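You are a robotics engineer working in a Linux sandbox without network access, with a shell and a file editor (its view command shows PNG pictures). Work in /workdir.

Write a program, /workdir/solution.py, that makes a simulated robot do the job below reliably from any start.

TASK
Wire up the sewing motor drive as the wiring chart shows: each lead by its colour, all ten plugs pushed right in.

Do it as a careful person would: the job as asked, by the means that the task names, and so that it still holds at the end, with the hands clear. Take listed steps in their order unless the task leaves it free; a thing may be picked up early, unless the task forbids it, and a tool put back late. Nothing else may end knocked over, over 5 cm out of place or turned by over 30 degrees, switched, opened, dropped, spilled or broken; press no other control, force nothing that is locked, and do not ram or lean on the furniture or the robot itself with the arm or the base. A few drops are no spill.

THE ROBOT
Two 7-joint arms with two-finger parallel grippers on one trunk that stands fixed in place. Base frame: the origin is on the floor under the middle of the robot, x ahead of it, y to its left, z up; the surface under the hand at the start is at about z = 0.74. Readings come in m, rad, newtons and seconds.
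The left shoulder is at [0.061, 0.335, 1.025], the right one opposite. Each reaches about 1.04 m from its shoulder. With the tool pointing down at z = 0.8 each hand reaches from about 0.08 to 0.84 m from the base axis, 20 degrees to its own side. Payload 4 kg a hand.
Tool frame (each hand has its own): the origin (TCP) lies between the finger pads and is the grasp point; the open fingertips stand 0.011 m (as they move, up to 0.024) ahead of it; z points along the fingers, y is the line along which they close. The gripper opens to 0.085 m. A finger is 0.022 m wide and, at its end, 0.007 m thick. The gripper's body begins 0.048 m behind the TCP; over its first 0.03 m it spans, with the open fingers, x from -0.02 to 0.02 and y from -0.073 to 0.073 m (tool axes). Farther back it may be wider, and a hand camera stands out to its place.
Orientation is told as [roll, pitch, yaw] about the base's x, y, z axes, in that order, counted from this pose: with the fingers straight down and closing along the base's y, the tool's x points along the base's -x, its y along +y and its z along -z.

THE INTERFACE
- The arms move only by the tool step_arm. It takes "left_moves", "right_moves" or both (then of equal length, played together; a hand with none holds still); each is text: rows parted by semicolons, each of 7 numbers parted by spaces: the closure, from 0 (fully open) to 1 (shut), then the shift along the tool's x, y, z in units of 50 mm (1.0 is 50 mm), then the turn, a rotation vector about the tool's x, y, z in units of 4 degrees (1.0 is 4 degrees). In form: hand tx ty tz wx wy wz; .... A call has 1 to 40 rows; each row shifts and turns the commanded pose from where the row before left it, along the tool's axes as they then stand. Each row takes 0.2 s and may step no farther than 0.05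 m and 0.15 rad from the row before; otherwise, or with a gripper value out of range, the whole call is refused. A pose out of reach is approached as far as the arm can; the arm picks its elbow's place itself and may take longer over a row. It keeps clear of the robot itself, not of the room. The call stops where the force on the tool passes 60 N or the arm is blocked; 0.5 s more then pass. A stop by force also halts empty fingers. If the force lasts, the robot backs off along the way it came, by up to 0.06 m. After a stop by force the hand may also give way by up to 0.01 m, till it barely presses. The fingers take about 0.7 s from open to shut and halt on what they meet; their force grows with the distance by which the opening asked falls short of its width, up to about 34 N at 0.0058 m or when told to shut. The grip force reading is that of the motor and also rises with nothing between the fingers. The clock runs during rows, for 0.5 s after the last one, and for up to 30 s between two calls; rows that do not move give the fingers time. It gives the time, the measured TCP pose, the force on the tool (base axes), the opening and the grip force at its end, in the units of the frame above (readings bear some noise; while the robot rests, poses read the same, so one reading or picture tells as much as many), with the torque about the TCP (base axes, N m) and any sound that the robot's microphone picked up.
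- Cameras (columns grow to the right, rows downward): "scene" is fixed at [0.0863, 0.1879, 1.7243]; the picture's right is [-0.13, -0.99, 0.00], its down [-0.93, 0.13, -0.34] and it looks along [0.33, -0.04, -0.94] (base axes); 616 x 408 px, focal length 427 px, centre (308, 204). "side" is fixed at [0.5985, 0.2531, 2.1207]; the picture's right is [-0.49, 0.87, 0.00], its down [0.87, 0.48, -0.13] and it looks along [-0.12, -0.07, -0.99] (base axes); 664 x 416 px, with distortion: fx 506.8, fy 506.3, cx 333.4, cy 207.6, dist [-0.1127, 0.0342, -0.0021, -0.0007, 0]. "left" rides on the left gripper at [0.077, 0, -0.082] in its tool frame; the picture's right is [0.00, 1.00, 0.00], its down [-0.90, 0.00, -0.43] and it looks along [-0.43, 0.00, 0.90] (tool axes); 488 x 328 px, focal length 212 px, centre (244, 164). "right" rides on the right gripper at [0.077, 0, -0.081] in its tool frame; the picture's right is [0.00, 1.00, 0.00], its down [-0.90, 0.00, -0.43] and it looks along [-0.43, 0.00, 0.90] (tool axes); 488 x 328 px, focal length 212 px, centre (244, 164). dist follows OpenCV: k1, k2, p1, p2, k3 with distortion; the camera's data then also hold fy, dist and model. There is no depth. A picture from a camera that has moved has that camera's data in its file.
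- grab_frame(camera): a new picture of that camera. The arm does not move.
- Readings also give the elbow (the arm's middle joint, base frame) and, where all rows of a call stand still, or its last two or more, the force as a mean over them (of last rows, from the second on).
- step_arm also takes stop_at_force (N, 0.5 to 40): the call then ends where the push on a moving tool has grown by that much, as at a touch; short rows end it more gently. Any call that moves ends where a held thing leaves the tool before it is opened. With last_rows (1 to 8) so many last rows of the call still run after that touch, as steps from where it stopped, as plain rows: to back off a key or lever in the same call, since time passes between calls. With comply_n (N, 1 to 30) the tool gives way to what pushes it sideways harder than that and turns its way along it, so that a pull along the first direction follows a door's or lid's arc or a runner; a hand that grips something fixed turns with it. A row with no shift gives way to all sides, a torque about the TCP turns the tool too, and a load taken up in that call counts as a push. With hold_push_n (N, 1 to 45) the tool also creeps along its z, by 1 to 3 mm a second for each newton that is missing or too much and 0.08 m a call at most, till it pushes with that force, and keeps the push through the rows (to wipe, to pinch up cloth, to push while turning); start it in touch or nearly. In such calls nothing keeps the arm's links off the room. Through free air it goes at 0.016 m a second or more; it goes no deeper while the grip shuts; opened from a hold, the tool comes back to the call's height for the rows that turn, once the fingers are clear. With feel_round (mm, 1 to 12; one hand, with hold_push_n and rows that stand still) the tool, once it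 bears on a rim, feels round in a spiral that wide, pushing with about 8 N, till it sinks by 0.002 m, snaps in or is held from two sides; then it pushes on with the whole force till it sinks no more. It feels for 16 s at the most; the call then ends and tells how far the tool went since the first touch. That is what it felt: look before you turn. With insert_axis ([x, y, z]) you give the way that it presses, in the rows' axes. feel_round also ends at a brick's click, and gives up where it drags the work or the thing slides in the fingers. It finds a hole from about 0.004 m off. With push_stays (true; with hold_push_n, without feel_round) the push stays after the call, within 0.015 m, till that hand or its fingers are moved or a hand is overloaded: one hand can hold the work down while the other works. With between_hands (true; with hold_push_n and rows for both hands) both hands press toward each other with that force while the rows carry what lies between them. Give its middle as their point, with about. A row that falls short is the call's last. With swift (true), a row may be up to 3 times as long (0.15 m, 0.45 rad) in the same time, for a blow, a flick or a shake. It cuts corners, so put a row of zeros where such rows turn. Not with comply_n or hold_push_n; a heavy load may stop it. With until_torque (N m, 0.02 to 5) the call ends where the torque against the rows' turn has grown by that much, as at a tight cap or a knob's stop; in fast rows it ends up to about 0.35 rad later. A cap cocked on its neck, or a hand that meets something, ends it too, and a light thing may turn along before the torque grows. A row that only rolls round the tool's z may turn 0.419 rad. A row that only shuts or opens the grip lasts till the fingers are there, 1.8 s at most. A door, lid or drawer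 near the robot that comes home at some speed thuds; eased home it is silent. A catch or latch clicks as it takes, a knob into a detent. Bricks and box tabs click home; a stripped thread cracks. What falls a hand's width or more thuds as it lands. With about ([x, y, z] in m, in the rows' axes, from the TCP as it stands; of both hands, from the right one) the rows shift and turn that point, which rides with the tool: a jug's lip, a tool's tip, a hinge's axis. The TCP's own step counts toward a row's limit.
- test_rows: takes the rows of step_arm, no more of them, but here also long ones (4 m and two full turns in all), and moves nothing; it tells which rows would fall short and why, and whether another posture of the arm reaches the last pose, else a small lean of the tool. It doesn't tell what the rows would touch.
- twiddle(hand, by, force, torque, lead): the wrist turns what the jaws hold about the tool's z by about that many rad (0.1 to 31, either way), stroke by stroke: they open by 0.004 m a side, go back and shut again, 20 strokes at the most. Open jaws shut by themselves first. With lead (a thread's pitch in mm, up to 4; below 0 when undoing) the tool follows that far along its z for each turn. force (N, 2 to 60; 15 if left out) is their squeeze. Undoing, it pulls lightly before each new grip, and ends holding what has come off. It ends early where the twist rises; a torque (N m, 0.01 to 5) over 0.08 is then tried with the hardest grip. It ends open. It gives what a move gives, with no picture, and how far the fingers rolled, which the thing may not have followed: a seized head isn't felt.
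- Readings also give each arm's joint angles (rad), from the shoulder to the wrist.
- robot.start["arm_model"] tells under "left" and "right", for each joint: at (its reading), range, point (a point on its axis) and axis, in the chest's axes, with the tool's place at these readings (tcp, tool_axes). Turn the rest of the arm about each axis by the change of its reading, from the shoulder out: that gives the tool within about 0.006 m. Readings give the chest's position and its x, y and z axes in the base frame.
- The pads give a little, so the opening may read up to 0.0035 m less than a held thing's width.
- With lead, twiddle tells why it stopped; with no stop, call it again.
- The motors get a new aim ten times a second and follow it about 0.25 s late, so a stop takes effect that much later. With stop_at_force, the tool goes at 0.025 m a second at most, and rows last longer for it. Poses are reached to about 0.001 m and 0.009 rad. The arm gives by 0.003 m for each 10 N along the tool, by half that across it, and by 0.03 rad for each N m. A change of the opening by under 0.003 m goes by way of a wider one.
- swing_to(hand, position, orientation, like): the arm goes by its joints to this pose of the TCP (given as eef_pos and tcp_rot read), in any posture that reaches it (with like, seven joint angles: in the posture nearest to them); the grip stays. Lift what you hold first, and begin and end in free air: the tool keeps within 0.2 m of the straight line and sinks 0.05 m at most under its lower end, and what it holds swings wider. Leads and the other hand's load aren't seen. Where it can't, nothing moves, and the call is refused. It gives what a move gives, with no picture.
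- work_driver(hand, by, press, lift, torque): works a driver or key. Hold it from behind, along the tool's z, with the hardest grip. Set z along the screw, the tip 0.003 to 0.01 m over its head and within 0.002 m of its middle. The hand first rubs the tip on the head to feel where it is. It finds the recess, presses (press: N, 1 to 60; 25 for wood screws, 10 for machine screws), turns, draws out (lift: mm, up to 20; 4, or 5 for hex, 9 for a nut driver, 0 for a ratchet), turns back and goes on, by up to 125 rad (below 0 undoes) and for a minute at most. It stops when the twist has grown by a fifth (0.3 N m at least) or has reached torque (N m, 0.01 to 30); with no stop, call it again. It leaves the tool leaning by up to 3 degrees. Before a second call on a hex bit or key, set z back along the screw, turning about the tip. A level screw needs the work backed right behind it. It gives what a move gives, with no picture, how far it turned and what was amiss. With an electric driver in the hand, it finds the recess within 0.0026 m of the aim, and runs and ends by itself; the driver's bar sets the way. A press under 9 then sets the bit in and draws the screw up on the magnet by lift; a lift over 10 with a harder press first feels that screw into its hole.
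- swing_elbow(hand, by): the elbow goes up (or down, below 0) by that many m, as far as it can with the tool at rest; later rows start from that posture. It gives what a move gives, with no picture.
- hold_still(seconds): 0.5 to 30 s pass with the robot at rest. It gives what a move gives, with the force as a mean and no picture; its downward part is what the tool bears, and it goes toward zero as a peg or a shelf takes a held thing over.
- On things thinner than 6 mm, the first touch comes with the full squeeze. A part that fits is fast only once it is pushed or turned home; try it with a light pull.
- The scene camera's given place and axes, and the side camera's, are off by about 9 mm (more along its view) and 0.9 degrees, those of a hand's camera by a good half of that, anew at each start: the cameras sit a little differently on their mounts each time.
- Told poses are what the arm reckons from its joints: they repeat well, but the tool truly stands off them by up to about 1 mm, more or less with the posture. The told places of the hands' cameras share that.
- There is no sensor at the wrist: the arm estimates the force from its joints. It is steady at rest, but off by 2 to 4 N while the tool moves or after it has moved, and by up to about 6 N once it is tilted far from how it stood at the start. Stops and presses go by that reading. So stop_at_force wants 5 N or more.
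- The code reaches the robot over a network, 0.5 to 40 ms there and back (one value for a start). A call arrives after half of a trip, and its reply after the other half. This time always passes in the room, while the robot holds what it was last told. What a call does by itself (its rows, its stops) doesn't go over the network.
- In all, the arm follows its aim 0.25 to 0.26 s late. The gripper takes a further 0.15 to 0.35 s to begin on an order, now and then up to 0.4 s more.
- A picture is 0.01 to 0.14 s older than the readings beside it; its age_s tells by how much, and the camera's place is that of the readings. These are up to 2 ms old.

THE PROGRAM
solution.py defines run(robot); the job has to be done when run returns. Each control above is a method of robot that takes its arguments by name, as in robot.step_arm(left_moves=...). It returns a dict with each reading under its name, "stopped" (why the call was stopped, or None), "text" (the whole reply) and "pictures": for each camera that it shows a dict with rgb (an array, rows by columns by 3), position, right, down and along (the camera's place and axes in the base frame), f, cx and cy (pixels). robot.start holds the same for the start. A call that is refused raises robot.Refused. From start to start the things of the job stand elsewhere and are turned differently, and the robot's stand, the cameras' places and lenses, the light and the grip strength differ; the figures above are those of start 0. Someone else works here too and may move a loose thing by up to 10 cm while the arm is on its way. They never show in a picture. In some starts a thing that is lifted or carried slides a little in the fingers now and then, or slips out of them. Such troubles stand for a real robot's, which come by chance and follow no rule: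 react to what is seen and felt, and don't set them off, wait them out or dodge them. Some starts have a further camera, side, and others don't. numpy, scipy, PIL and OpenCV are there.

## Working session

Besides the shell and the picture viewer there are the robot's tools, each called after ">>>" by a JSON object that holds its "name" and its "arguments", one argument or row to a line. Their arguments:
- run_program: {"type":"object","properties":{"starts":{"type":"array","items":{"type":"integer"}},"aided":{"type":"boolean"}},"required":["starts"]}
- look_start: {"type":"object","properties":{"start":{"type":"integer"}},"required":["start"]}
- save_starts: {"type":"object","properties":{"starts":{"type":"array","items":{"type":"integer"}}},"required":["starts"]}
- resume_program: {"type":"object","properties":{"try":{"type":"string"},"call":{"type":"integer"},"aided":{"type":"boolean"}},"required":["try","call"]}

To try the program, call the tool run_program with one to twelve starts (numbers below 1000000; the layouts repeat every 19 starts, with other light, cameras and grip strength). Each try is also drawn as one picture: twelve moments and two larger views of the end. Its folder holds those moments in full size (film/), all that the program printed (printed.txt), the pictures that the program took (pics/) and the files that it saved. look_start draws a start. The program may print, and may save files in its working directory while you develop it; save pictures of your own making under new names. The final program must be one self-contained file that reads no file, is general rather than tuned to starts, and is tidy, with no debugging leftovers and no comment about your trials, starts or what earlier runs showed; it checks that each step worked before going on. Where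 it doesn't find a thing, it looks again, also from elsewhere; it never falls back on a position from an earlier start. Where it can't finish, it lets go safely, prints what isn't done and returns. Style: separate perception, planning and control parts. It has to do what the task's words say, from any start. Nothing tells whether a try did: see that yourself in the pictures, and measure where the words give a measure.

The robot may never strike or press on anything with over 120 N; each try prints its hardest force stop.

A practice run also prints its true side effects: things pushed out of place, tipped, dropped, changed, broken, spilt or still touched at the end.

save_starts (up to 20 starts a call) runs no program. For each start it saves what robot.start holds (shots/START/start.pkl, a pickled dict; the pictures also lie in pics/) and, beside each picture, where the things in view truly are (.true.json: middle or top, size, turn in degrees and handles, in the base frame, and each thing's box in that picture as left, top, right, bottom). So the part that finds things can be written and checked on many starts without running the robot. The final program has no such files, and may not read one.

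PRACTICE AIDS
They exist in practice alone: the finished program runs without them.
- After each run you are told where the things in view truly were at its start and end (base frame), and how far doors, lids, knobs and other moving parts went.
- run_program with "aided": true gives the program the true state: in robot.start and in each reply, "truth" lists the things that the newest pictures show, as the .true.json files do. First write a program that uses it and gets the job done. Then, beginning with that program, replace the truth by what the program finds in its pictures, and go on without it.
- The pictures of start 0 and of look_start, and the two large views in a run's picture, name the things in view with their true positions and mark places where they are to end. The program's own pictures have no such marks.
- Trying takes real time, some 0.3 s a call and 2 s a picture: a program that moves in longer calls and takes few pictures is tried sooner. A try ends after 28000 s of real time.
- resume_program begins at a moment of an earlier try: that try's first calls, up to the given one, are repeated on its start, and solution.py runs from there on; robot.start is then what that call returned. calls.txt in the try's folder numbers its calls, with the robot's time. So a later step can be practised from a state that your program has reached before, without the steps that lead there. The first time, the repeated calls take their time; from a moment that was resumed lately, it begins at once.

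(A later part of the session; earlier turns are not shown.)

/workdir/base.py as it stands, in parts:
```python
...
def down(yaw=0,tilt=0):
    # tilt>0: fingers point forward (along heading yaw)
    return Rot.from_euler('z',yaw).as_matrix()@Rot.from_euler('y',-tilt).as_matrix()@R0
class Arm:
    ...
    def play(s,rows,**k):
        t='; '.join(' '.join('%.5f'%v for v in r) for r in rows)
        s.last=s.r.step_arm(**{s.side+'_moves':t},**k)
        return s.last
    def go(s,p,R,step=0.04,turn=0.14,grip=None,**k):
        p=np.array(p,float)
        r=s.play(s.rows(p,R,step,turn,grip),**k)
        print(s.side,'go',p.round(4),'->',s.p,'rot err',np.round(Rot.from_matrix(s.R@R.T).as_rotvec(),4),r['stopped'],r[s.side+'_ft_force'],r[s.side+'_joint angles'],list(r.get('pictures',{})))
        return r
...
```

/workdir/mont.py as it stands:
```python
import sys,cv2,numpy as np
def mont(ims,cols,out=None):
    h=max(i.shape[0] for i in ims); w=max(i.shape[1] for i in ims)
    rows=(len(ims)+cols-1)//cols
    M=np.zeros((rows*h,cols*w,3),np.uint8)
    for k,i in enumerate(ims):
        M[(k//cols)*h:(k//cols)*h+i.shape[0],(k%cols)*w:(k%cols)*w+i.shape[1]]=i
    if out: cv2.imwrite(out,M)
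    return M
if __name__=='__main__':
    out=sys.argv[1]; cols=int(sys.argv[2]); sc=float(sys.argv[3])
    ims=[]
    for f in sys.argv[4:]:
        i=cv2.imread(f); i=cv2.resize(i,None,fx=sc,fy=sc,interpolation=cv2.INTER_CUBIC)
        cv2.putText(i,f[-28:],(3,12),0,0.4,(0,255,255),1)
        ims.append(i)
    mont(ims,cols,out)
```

View /workdir/view/a.png

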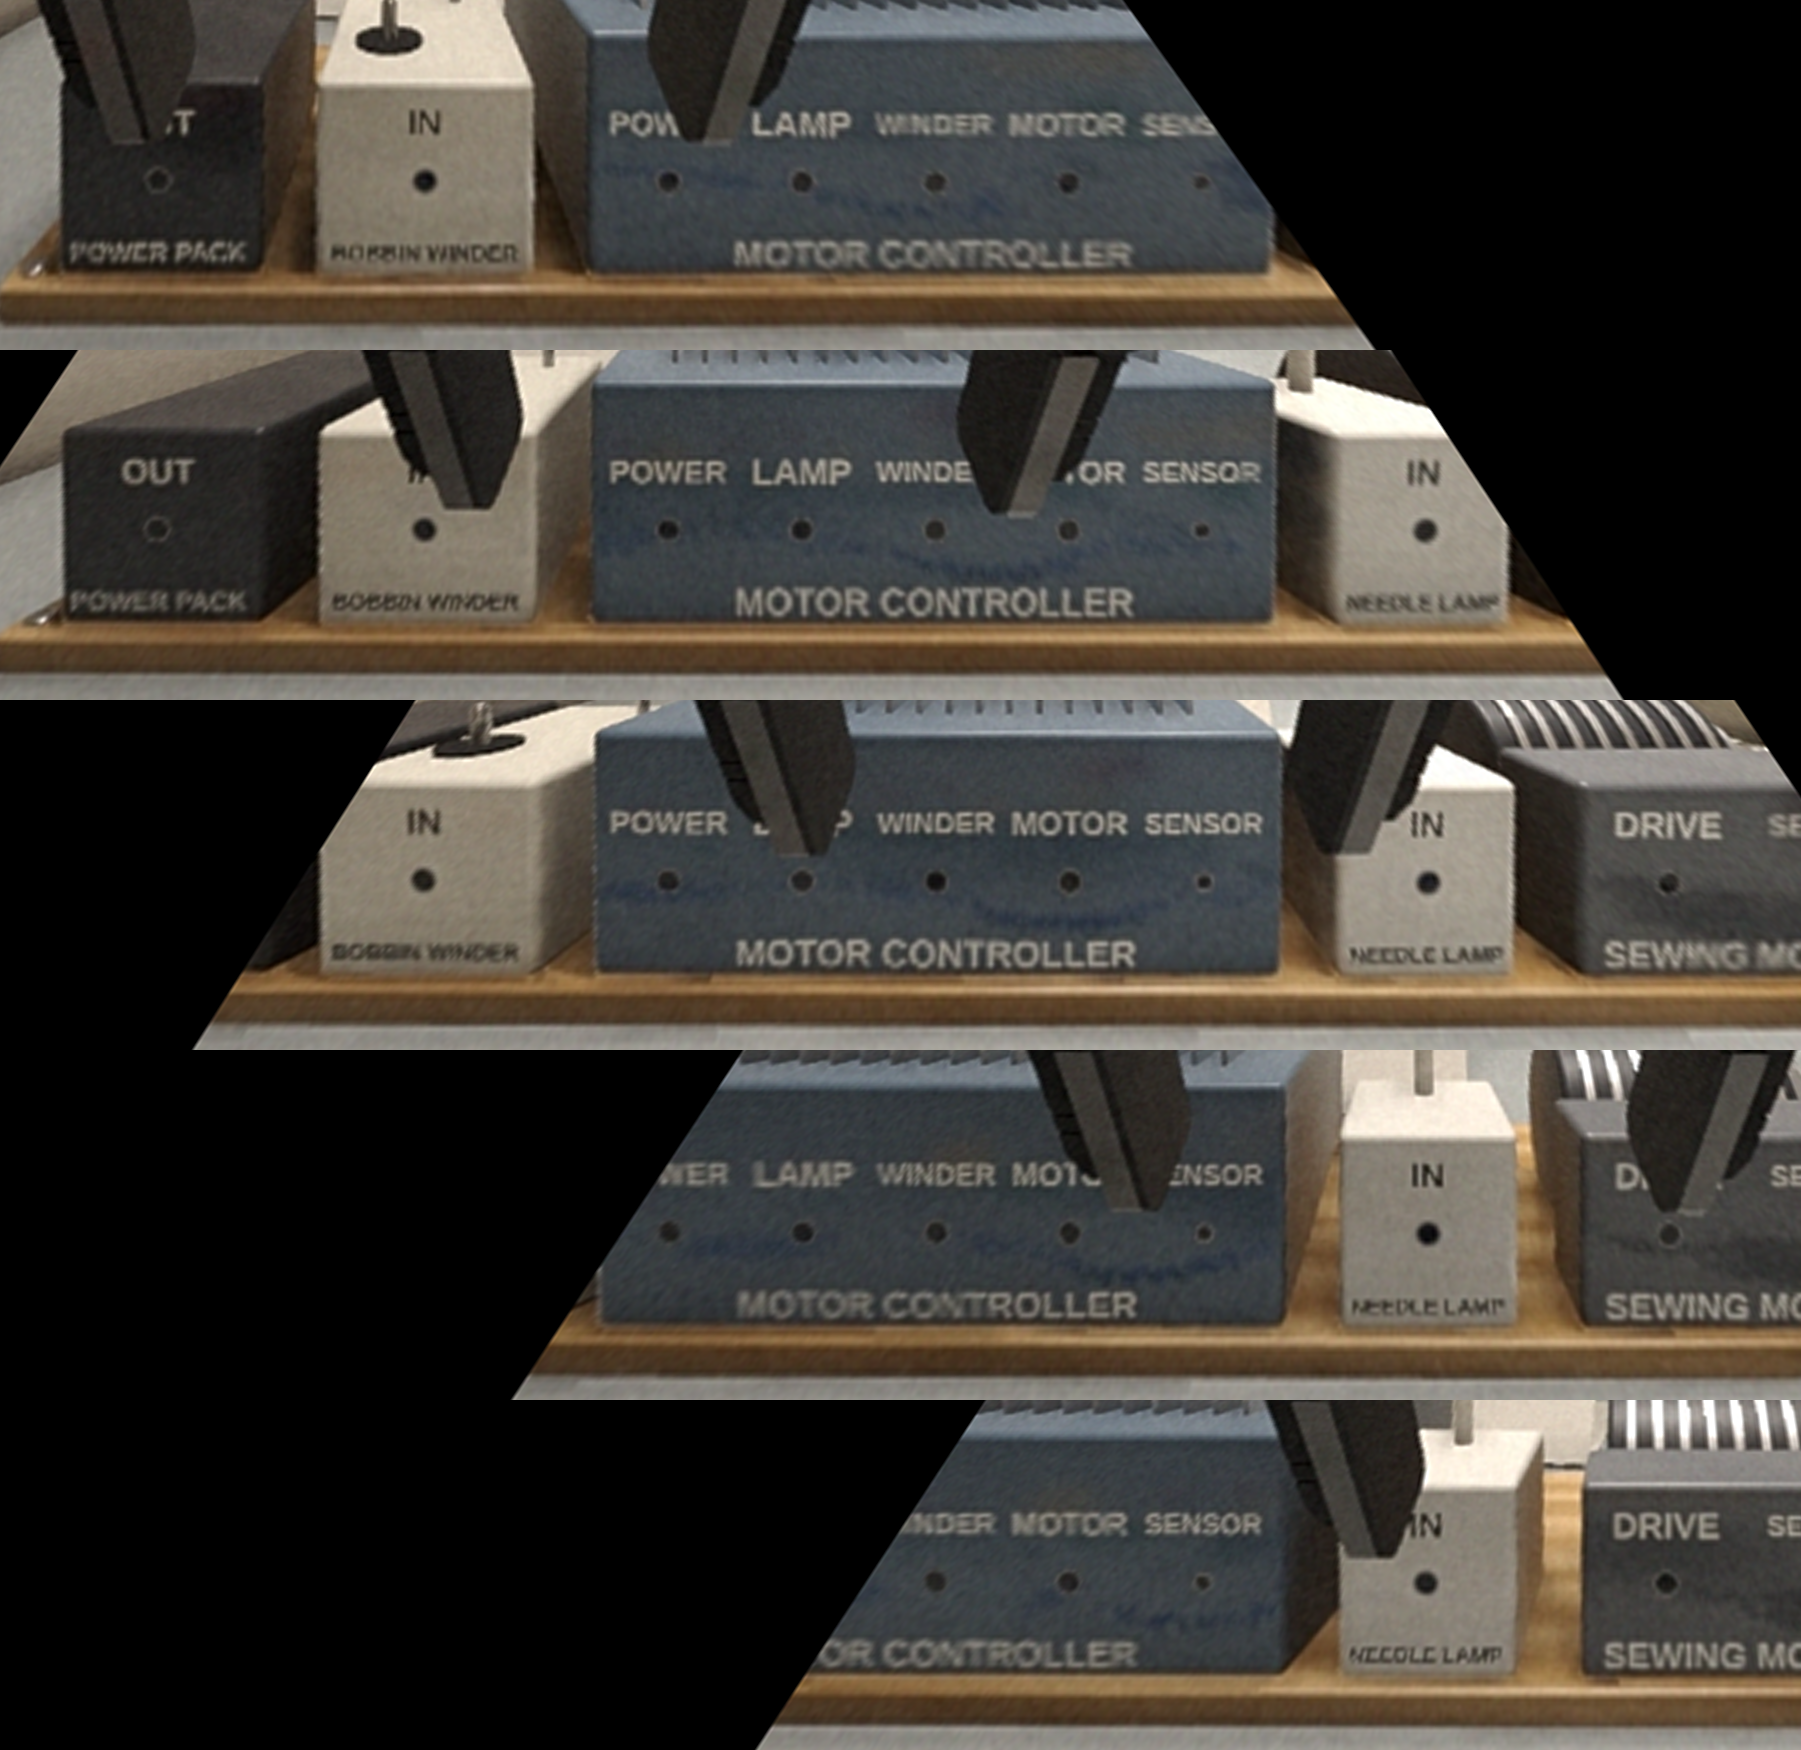

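```bash
cd /workdir; cat base.py > solution.py; cat >> solution.py <<'E'
def plugs(truth,col):
    lead=[t for t in truth if t['name']==col+' lead'][0]
    out=[]
    for t in truth:
        if t['name']==col+' plug':
            c=np.array(t['centre']); k=min(lead['corners'],key=lambda q:np.linalg.norm(c-q))
            a=np.radians(t['yaw']+90); d=np.array([np.cos(a),np.sin(a),0])
            if d@(c-k)<0: d=-d
            out.append((c,d))
    return sorted(out,key=lambda q:-q[0][1])
def run(robot):
    L=Arm(robot,'left'); Rr=Arm(robot,'right')
    log=[]
    def shot(a):
        r=robot.grab_frame(camera=a.side); log.append((a.side,r,L.last)); 
        return r
    def say(r): print('   ',[l for l in r['text'].split('\n') if not l.startswith(('right','chest','left_joint','left_elbow'))],r['stopped'])
    tilt=np.radians(8)
    c,d=plugs(robot.start['truth'],'blue')[0]
    S=np.array([0.5056,0.313,0.7857])
    Rr.go([0.46,0.14,0.85],down(np.radians(80),0.5),grip=0)
    G=np.array([0,0,0.019])
    R=down(np.arctan2(d[1],d[0]),tilt)
    g=c-0.003*d; g[2]=0.7465
    L.go(g-R@G+[0,0,0.04],R,grip=0.68); shot(L)
    L.go(g-R@G,R,step=0.01); shot(L); say(L.last)
    say(L.play([[1,0,0,0,0,0,0]])); L.grip=1; shot(L)
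    L.go(g-R@G+[0,0,0.05],R,step=0.015); shot(L); shot(Rr)
    R=down(0,tilt)
    X=np.array([1.,0,0])
    L.go(S-0.036*X-R@G,R,step=0.015); L.go(S-0.031*X-R@G,R); shot(L); shot(Rr)
    say(robot.hold_still(seconds=0.5))
    for k in range(9):
        L.go(S-(0.027-0.002*k)*X-R@G,R,stop_at_force=30); say(L.last)
        if k%4==0: shot(L); shot(Rr)
        if L.last['stopped']: break
    shot(L); shot(Rr)
    say(L.play([[0.7,0,0,0,0,0,0]])); L.grip=0.7
    L.go(L.p+[-0.01,0,0.04],R); shot(L); shot(Rr)
    print(log[-1][1]['truth'])
    pickle.dump(log,open('log.pkl','wb'))
E
```

```text
(no output)
```

>>> {"name": "run_program", "arguments": {
  "starts": [0],
  "aided": true
}}

```text
start 0: the program ran to its end; ended at 21 s after 36 calls; force stops 0; side effects: none; picture: runs/003_start0/film.png
truly, at the start (base frame, m): black lead middle [0.417, 0.062, 0.744]; black plug middle [0.402, 0.247, 0.746], turned -2.0 degrees; black plug middle [0.454, -0.121, 0.746], turned -166.0 degrees; yellow lead middle [0.338, 0.076, 0.742]; yellow plug middle [0.358, 0.261, 0.746], turned 178.0 degrees; yellow plug middle [0.317, -0.11, 0.746], turned 180.0 degrees; blue lead middle [0.442, 0.172, 0.742]; blue plug middle [0.429, 0.358, 0.746], turned -173.0 degrees; blue plug middle [0.444, -0.013, 0.746], turned -162.0 degrees; red lead middle [0.333, 0.253, 0.742]; red plug middle [0.378, 0.434, 0.746], turned 171.0 degrees; red plug middle [0.288, 0.072, 0.746], turned 172.0 degrees; green lead middle [0.393, 0.171, 0.742]; green plug middle [0.391, 0.36, 0.746], turned -175.0 degrees; green plug middle [0.394, -0.018, 0.746], turned -172.0 degrees; case lid middle [0.5, -0.305, 0.776], turned -180.0 degrees
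truly, at the end (base frame, m): black lead middle [0.417, 0.062, 0.744]; black plug middle [0.402, 0.247, 0.746], turned -2.0 degrees; black plug middle [0.454, -0.121, 0.746], turned -166.0 degrees; yellow lead middle [0.338, 0.076, 0.742]; yellow plug middle [0.358, 0.261, 0.746], turned 178.0 degrees; yellow plug middle [0.317, -0.11, 0.746], turned 180.0 degrees; blue lead middle [0.442, 0.172, 0.742]; blue plug middle [0.429, 0.358, 0.746], turned -173.0 degrees; blue plug middle [0.444, -0.013, 0.746], turned -162.0 degrees; red lead middle [0.333, 0.253, 0.742]; red plug middle [0.378, 0.434, 0.746], turned 171.0 degrees; red plug middle [0.288, 0.072, 0.746], turned 172.0 degrees; green lead middle [0.393, 0.171, 0.742]; green plug middle [0.391, 0.36, 0.746], turned -175.0 degrees; green plug middle [0.394, -0.018, 0.746], turned -172.0 degrees; wiring chart middle [0.839, 0.179, 0.873], turned -95.0 degrees
1.607, 2.056, -1.251, 1.318, -2.009] []
[{'name': 'black lead', 'centre': [0.417, 0.062, 0.744], 'corners': [[0.402, 0.226, 0.746], [0.449, -0.1, 0.746], [0.449, -0.1, 0.746], [0.402, 0.226, 0.746]], 'top_z': 0.746}, {'name': 'black plug', 'centre': [0.402, 0.247, 0.746], 'size': [0.013, 0.013, 0.046], 'yaw': -2.0, 'tilt': 90, 'foot_top_z': [0.739, 0.754]}, {'name': 'black plug', 'centre': [0.454, -0.121, 0.746], 'size': [0.013, 0.013, 0.046], 'yaw': -166.0, 'tilt': 90, 'foot_top_z': [0.739, 0.754]}, {'name': 'yellow lead', 'centre': [0.338, 0.076, 0.742], 'corners': [[0.32, -0.089, 0.746], [0.32, -0.089, 0.746], [0.356, 0.241, 0.746], [0.356, 0.241, 0.746]], 'top_z': 0.746}, {'name': 'yellow plug', 'centre': [0.358, 0.261, 0.746], 'size': [0.013, 0.013, 0.046], 'yaw': 178.0, 'tilt': 90, 'foot_top_z': [0.74, 0.753]}, {'name': 'yellow plug', 'centre': [0.317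, -0.11, 0.746], 'size': [0.013, 0.013, 0.046], 'yaw': 180.0, 'tilt': 90, 'foot_top_z': [0.74, 0.753]}, {'name': 'blue lead', 'centre': [0.442, 0.172, 0.742], 'corners': [[0.43, 0.338, 0.746], [0.445, 0.007, 0.746], [0.445, 0.007, 0.746], [0.43, 0.338, 0.746]], 'top_z': 0.746}, {'name': 'blue plug', 'centre': [0.429, 0.358, 0.746], 'size': [0.013, 0.013, 0.046], 'yaw': -173.0, 'tilt': 90, 'foot_top_z': [0.74, 0.753]}, {'name': 'blue plug', 'centre': [0.444, -0.013, 0.746], 'size': [0.013, 0.013, 0.046], 'yaw': -162.0, 'tilt': 90, 'foot_top_z': [0.74, 0.753]}, {'name': 'red lead', 'centre': [0.333, 0.253, 0.742], 'corners': [[0.293, 0.092, 0.746], [0.293, 0.092, 0.746], [0.373, 0.414, 0.746], [0.373, 0.414, 0.746]], 'top_z': 0.746}, {'name': 'red plug', 'centre': [0.378, 0.434, 0.746], 'size': [0.013, 0.013, 0.046], 'yaw': 171.0, 'tilt': 90, 'foot_top_z': [0.74, 0.753]}, {'name': 'red plug', 'centre': [0.288, 0.072, 0.746], 'size': [0.013, 0.013, 0.046], 'yaw': 172.0, 'tilt': 90, 'foot_top_z': [0.74, 0.753]}, {'name': 'green lead', 'centre': [0.393, 0.171, 0.742], 'corners': [[0.391, 0.337, 0.746], [0.394, 0.005, 0.746], [0.394, 0.005, 0.746], [0.391, 0.337, 0.746]], 'top_z': 0.746}, {'name': 'green plug', 'centre': [0.391, 0.36, 0.746], 'size': [0.013, 0.013, 0.05], 'yaw': -175.0, 'tilt': 90, 'foot_top_z': [0.74, 0.753]}, {'name': 'green plug', 'centre': [0.394, -0.018, 0.746], 'size': [0.013, 0.013, 0.05], 'yaw': -172.0, 'tilt': 90, 'foot_top_z': [0.74, 0.753]}, {'name': 'wiring chart', 'centre': [0.839, 0.179, 0.873], 'size': [0.42, 0.193, 0.265], 'yaw': -95.0, 'tilt': 0, 'foot_top_z': [0.74, 1.005]}]
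```

```bash
cd /workdir; D=$(ls -d runs/* | tail -1); cut -c1-420 $D/printed.txt; python3 mont.py view/a.png 4 1 $(ls $D/pics/*.png | grep -v 000_)
```

```text
right go [0.46 0.14 0.85] -> [0.46   0.1401 0.8502] rot err [-0.0016 -0.0033  0.0028] None [0.1, 0.7, 1.0] [0.154, 0.983, -1.026, 1.628, 0.979, 0.592, 3.06] []
left go [0.4297 0.3524 0.8053] -> [0.4553 0.3983 0.8709] rot err [-0.0326  0.0348 -0.5112] None [1.0, 2.3, 2.5] [0.766, 1.187, 1.777, 1.979, -1.117, 1.491, -3.063] []
left go [0.4297 0.3524 0.7653] -> [0.4552 0.3981 0.8693] rot err [-0.035   0.033  -0.5045] None [0.9, 2.0, 1.4] [0.764, 1.187, 1.772, 1.979, -1.121, 1.491, -3.07] []
    ['time_s: 6.3', 'left_eef_pos: [0.4552, 0.3981, 0.8693]', 'left_tcp_rot: [0.028, -0.101, 1.185]', 'left_ft_force: [0.9, 2.0, 1.4]', 'left_wrist_torque: [-0.32, 0.31, 0.0]', 'left_gripper_width: 0.0271', 'left_grip_force: 0.1', 'left hand out of reach, approached as far as the arm can: row 1 (row 1: the arm would meet the other arm; short by 0.009 m and 0.035 rad)', "left joints allow a turn about the tool's z of:
    ['time_s: 7.6', 'left_eef_pos: [0.4552, 0.3981, 0.8693]', 'left_tcp_rot: [0.028, -0.101, 1.185]', 'left_ft_force: [0.9, 1.7, 1.8]', 'left_mean force: [0.93, 1.84, 1.57]', 'left_wrist_torque: [-0.31, 0.3, -0.02]', 'left_gripper_width: 0.0', 'left_grip_force: 24.0', "left joints allow a turn about the tool's z of: [6.283, 0.0]"] None
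left go [0.4297 0.3524 0.8153] -> [0.4552 0.3981 0.8693] rot err [-0.035   0.033  -0.5045] None [0.7, 1.4, 1.8] [0.764, 1.187, 1.772, 1.979, -1.121, 1.491, -3.07] []
left go [0.467  0.313  0.8045] -> [0.466  0.3128 0.8048] rot err [-0.002  -0.0004 -0.0033] None [-0.6, 0.9, 0.6] [0.908, 1.143, 1.546, 2.143, -1.353, 1.278, -1.916] []
left go [0.472  0.313  0.8045] -> [0.4718 0.3134 0.8052] rot err [-0.003  -0.0004 -0.0004] None [-0.5, 1.1, 0.8] [0.899, 1.145, 1.541, 2.124, -1.351, 1.279, -1.932] []
    ['time_s: 12.6', 'left_eef_pos: [0.4731, 0.3132, 0.805]', 'left_tcp_rot: [-0.003, -0.14, 0.0]', 'left_ft_force: [-1.1, 0.9, 1.4]', 'left_mean force: [-1.33, 1.09, 1.27]', 'left_wrist_torque: [-0.3, 0.1, -0.02]', 'left_gripper_width: 0.0', 'left_grip_force: 25.1'] None
left go [0.476  0.313  0.8045] -> [0.4761 0.3126 0.8041] rot err [ 0.005  -0.0024  0.0007] None [-1.0, 0.9, 0.7] [0.904, 1.152, 1.538, 2.11, -1.353, 1.274, -1.95] []
    ['time_s: 13.3', 'left_eef_pos: [0.4761, 0.3126, 0.8041]', 'left_tcp_rot: [0.005, -0.142, 0.0]', 'left_ft_force: [-1.0, 0.9, 0.7]', 'left_wrist_torque: [-0.32, 0.07, -0.02]', 'left_gripper_width: 0.0', 'left_grip_force: 24.6', "left joints allow a turn about the tool's z of: [6.283, -1.047]"] None
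left go [0.478  0.313  0.8045] -> [0.4783 0.313  0.8041] rot err [-0.003  -0.0004 -0.0004] None [0.1, 2.5, 1.9] [0.892, 1.15, 1.532, 2.103, -1.354, 1.279, -1.946] []
    ['time_s: 14.0', 'left_eef_pos: [0.4783, 0.313, 0.8041]', 'left_tcp_rot: [-0.003, -0.14, 0.0]', 'left_ft_force: [0.1, 2.5, 1.9]', 'left_wrist_torque: [-0.49, 0.25, -0.07]', 'left_gripper_width: 0.0', 'left_grip_force: 24.6', "left joints allow a turn about the tool's z of: [6.283, -1.047]"] None
left go [0.48   0.313  0.8045] -> [0.4799 0.3126 0.8046] rot err [-0.003  -0.0004 -0.0004] None [-1.2, 1.4, 0.7] [0.892, 1.148, 1.532, 2.098, -1.353, 1.281, -1.951] []
    ['time_s: 14.8', 'left_eef_pos: [0.4799, 0.3126, 0.8046]', 'left_tcp_rot: [-0.003, -0.14, 0.0]', 'left_ft_force: [-1.2, 1.4, 0.7]', 'left_wrist_torque: [-0.38, 0.01, -0.1]', 'left_gripper_width: 0.0', 'left_grip_force: 24.5', "left joints allow a turn about the tool's z of: [6.283, -1.047]"] None
left go [0.482  0.313  0.8045] -> [0.4821 0.3135 0.8047] rot err [ 0.0059 -0.0014 -0.0002] None [-0.6, 1.1, 1.4] [0.895, 1.154, 1.534, 2.091, -1.351, 1.278, -1.958] []
    ['time_s: 15.5', 'left_eef_pos: [0.4821, 0.3135, 0.8047]', 'left_tcp_rot: [0.006, -0.141, -0.001]', 'left_ft_force: [-0.6, 1.1, 1.4]', 'left_wrist_torque: [-0.44, 0.11, -0.12]', 'left_gripper_width: 0.0', 'left_grip_force: 25.1', "left joints allow a turn about the tool's z of: [6.283, -1.047]"] None
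left go [0.484  0.313  0.8045] -> [0.4842 0.3131 0.8044] rot err [-0.004  -0.0004 -0.0006] None [-1.1, 0.4, 1.6] [0.885, 1.152, 1.527, 2.084, -1.353, 1.281, -1.958] []
    ['time_s: 16.2', 'left_eef_pos: [0.4842, 0.3131, 0.8044]', 'left_tcp_rot: [-0.004, -0.14, 0.0]', 'left_ft_force: [-1.1, 0.4, 1.6]', 'left_wrist_torque: [-0.36, 0.04, -0.08]', 'left_gripper_width: 0.0', 'left_grip_force: 24.6', "left joints allow a turn about the tool's z of: [6.283, -1.047]"] None
left go [0.486  0.313  0.8045] -> [0.4855 0.313  0.8047] rot err [ 0.0069  0.0066 -0.001 ] None [-0.3, 0.2, 2.7] [0.89, 1.157, 1.529, 2.072, -1.342, 1.283, -1.976] []
    ['time_s: 17.0', 'left_eef_pos: [0.4855, 0.313, 0.8047]', 'left_tcp_rot: [0.007, -0.133, -0.002]', 'left_ft_force: [-0.3, 0.2, 2.7]', 'left_wrist_torque: [-0.3, 0.17, 0.02]', 'left_gripper_width: 0.0', 'left_grip_force: 24.3', "left joints allow a turn about the tool's z of: [6.283, -1.047]"] None
left go [0.488  0.313  0.8045] -> [0.4882 0.3125 0.8046] rot err [-0.0069 -0.0014  0.    ] None [-1.3, 0.9, 0.8] [0.88, 1.15, 1.524, 2.073, -1.354, 1.283, -1.967] []
    ['time_s: 17.7', 'left_eef_pos: [0.4882, 0.3125, 0.8046]', 'left_tcp_rot: [-0.007, -0.141, 0.001]', 'left_ft_force: [-1.3, 0.9, 0.8]', 'left_wrist_torque: [-0.34, -0.03, -0.02]', 'left_gripper_width: 0.0', 'left_grip_force: 24.2', "left joints allow a turn about the tool's z of: [6.283, -1.047]"] None
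left go [0.49   0.313  0.8045] -> [0.4894 0.313  0.8048] rot err [ 0.002  -0.0034  0.0003] None [-0.1, 0.4, 0.9] [0.885, 1.154, 1.525, 2.07, -1.354, 1.278, -1.972] []
    ['time_s: 18.4', 'left_eef_pos: [0.4894, 0.313, 0.8048]', 'left_tcp_rot: [0.002, -0.143, 0.0]', 'left_ft_force: [-0.1, 0.4, 0.9]', 'left_wrist_torque: [-0.21, 0.09, -0.02]', 'left_gripper_width: 0.0', 'left_grip_force: 24.1', "left joints allow a turn about the tool's z of: [6.283, -1.047]"] None
left go [0.492  0.313  0.8045] -> [0.491  0.3135 0.804 ] rot err [ 0.002  -0.0014  0.0003] None [-3.7, -2.7, 1.7] [0.88, 1.155, 1.522, 2.063, -1.353, 1.279, -1.976] []
    ['time_s: 19.1', 'left_eef_pos: [0.491, 0.3135, 0.804]', 'left_tcp_rot: [0.002, -0.141, 0.0]', 'left_ft_force: [-3.7, -2.7, 1.7]', 'left_wrist_torque: [0.14, 0.04, 0.13]', 'left_gripper_width: 0.0', 'left_grip_force: 24.3', "left joints allow a turn about the tool's z of: [6.283, -1.047]"] None
    ['time_s: 20.4', 'left_eef_pos: [0.491, 0.3148, 0.8034]', 'left_tcp_rot: [0.004, -0.133, 0.002]', 'left_ft_force: [-6.3, 1.0, -0.9]', 'left_mean force: [-5.66, 0.34, 0.57]', 'left_wrist_torque: [0.0, -0.15, 0.14]', 'left_gripper_width: 0.026', 'left_grip_force: 0.0', "left joints allow a turn about the tool's z of: [6.283, -1.047]"] None
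left go [0.481  0.3148 0.8434] -> [0.4831 0.3136 0.8442] rot err [ 0.002  -0.0034  0.0003] None [1.6, 2.1, 0.4] [0.916, 1.086, 1.607, 2.056, -1.251, 1.318, -2.009] []
[{'name': 'black lead', 'centre': [0.417, 0.062, 0.744], 'corners': [[0.402, 0.226, 0.746], [0.449, -0.1, 0.746], [0.449, -0.1, 0.746], [0.402, 0.226, 0.746]], 'top_z': 0.746}, {'name': 'black plug', 'centre': [0.402, 0.247, 0.746], 'size': [0.013, 0.013, 0.046], 'yaw': -2.0, 'tilt': 90, 'foot_top_z': [0.739, 0.754]}, {'name': 'black plug', 'centre': [0.454, -0.121, 0.746], 'size': [0.013, 0.013, 0.046], 'yaw': -166.
```

View /workdir/view/a.png

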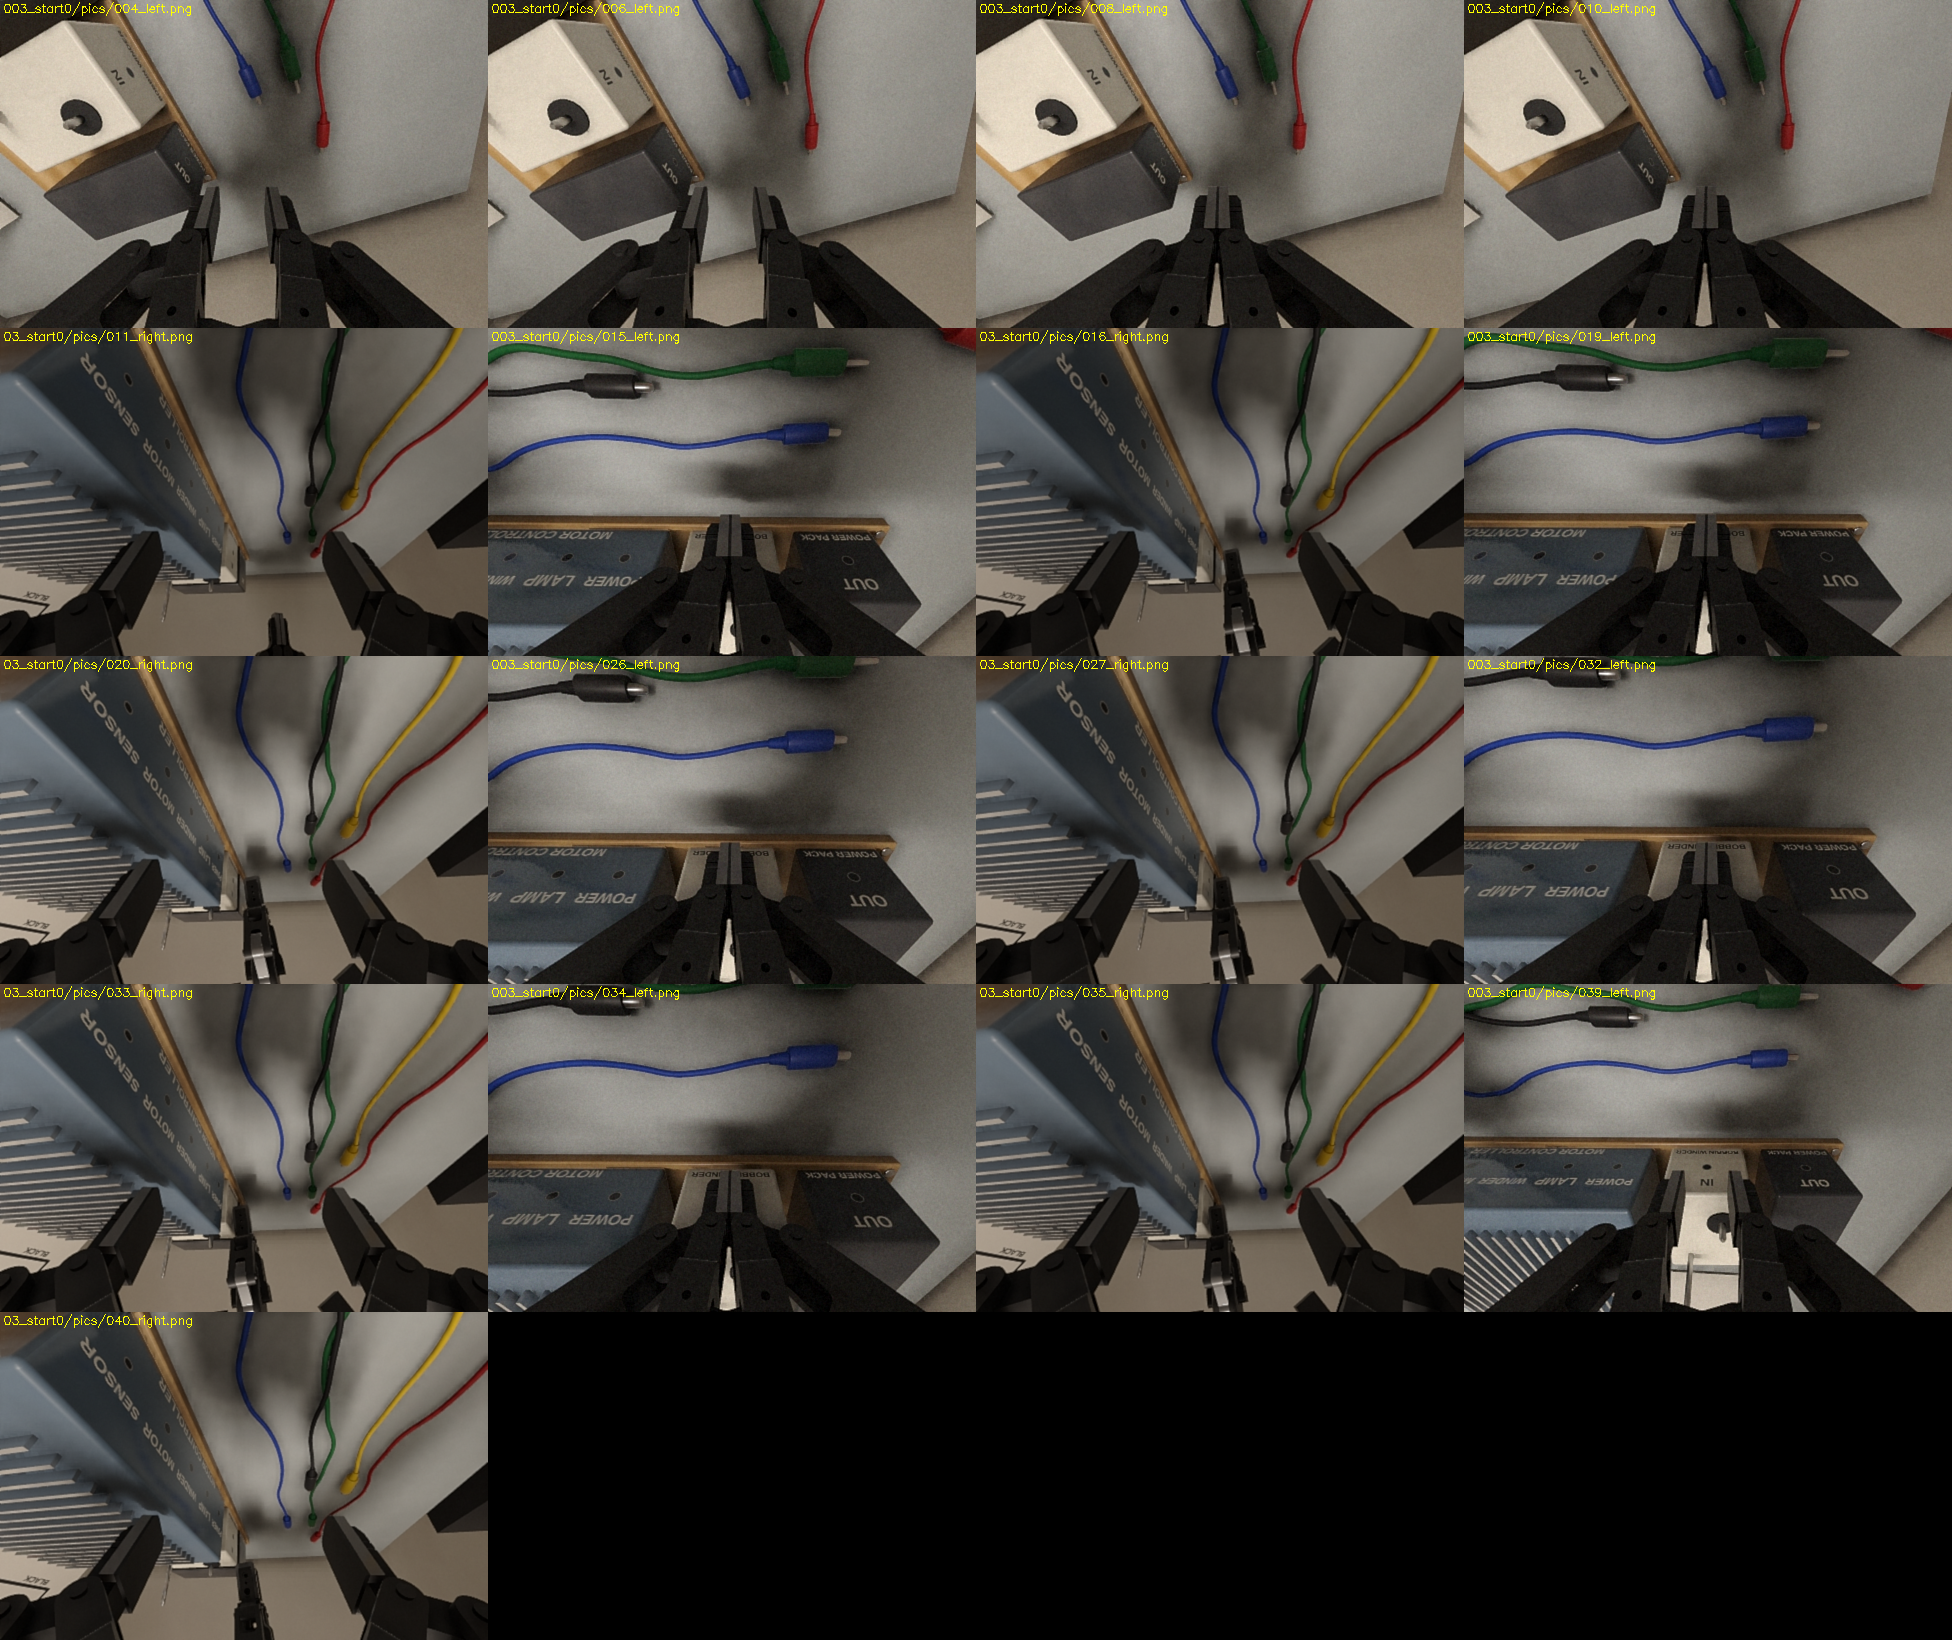

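```bash
cd /workdir; cat > t2.py <<'E'
import pickle,numpy as np,cv2
from mont import mont
def proj(p,X):
    R=np.array([p['right'],p['down'],p['along']]).T
    x=(X-p['position'])@R
    n=x[...,:2]/x[...,2:]
    if 'dist' in p:
        k1,k2,p1,p2,k3=p['dist']; a,b=n[...,0],n[...,1]; r=a*a+b*b; g=1+k1*r+k2*r*r+k3*r**3
        n=np.stack([a*g+2*p1*a*b+p2*(r+2*a*a),b*g+p1*(r+2*b*b)+2*p2*a*b],-1)
    return n*[p['f'],p.get('fy',p['f'])]+[p['cx'],p['cy']]
ims=[]
for s in range(19):
    st=pickle.load(open(f'shots/{s}/start.pkl','rb'))
    p=st['pictures']['side']
    X,Y=np.meshgrid(np.arange(0.95,0.15,-0.003),np.arange(0.75,-0.45,-0.003),indexing='ij')
    uv=(proj(p,np.stack([X,Y,0*X+0.745],-1))-0.5).astype(np.float32)
    im=cv2.remap(p['rgb'],uv[...,0],uv[...,1],cv2.INTER_LINEAR)[...,::-1].copy()
    for y in (0.6,0.4,0.2,0,-0.2): cv2.line(im,(int((0.75-y)/0.003),0),(int((0.75-y)/0.003),300),(0,255,255),1)
    for x in (0.7,0.5,0.3): cv2.line(im,(0,int((0.95-x)/0.003)),(30,int((0.95-x)/0.003)),(0,255,255),1)
    cv2.putText(im,str(s),(3,15),0,0.6,(255,255,255),2)
    ims.append(im)
mont(ims,4,'view/a.png')
E
python3 t2.py
```

```text
(no output)
```

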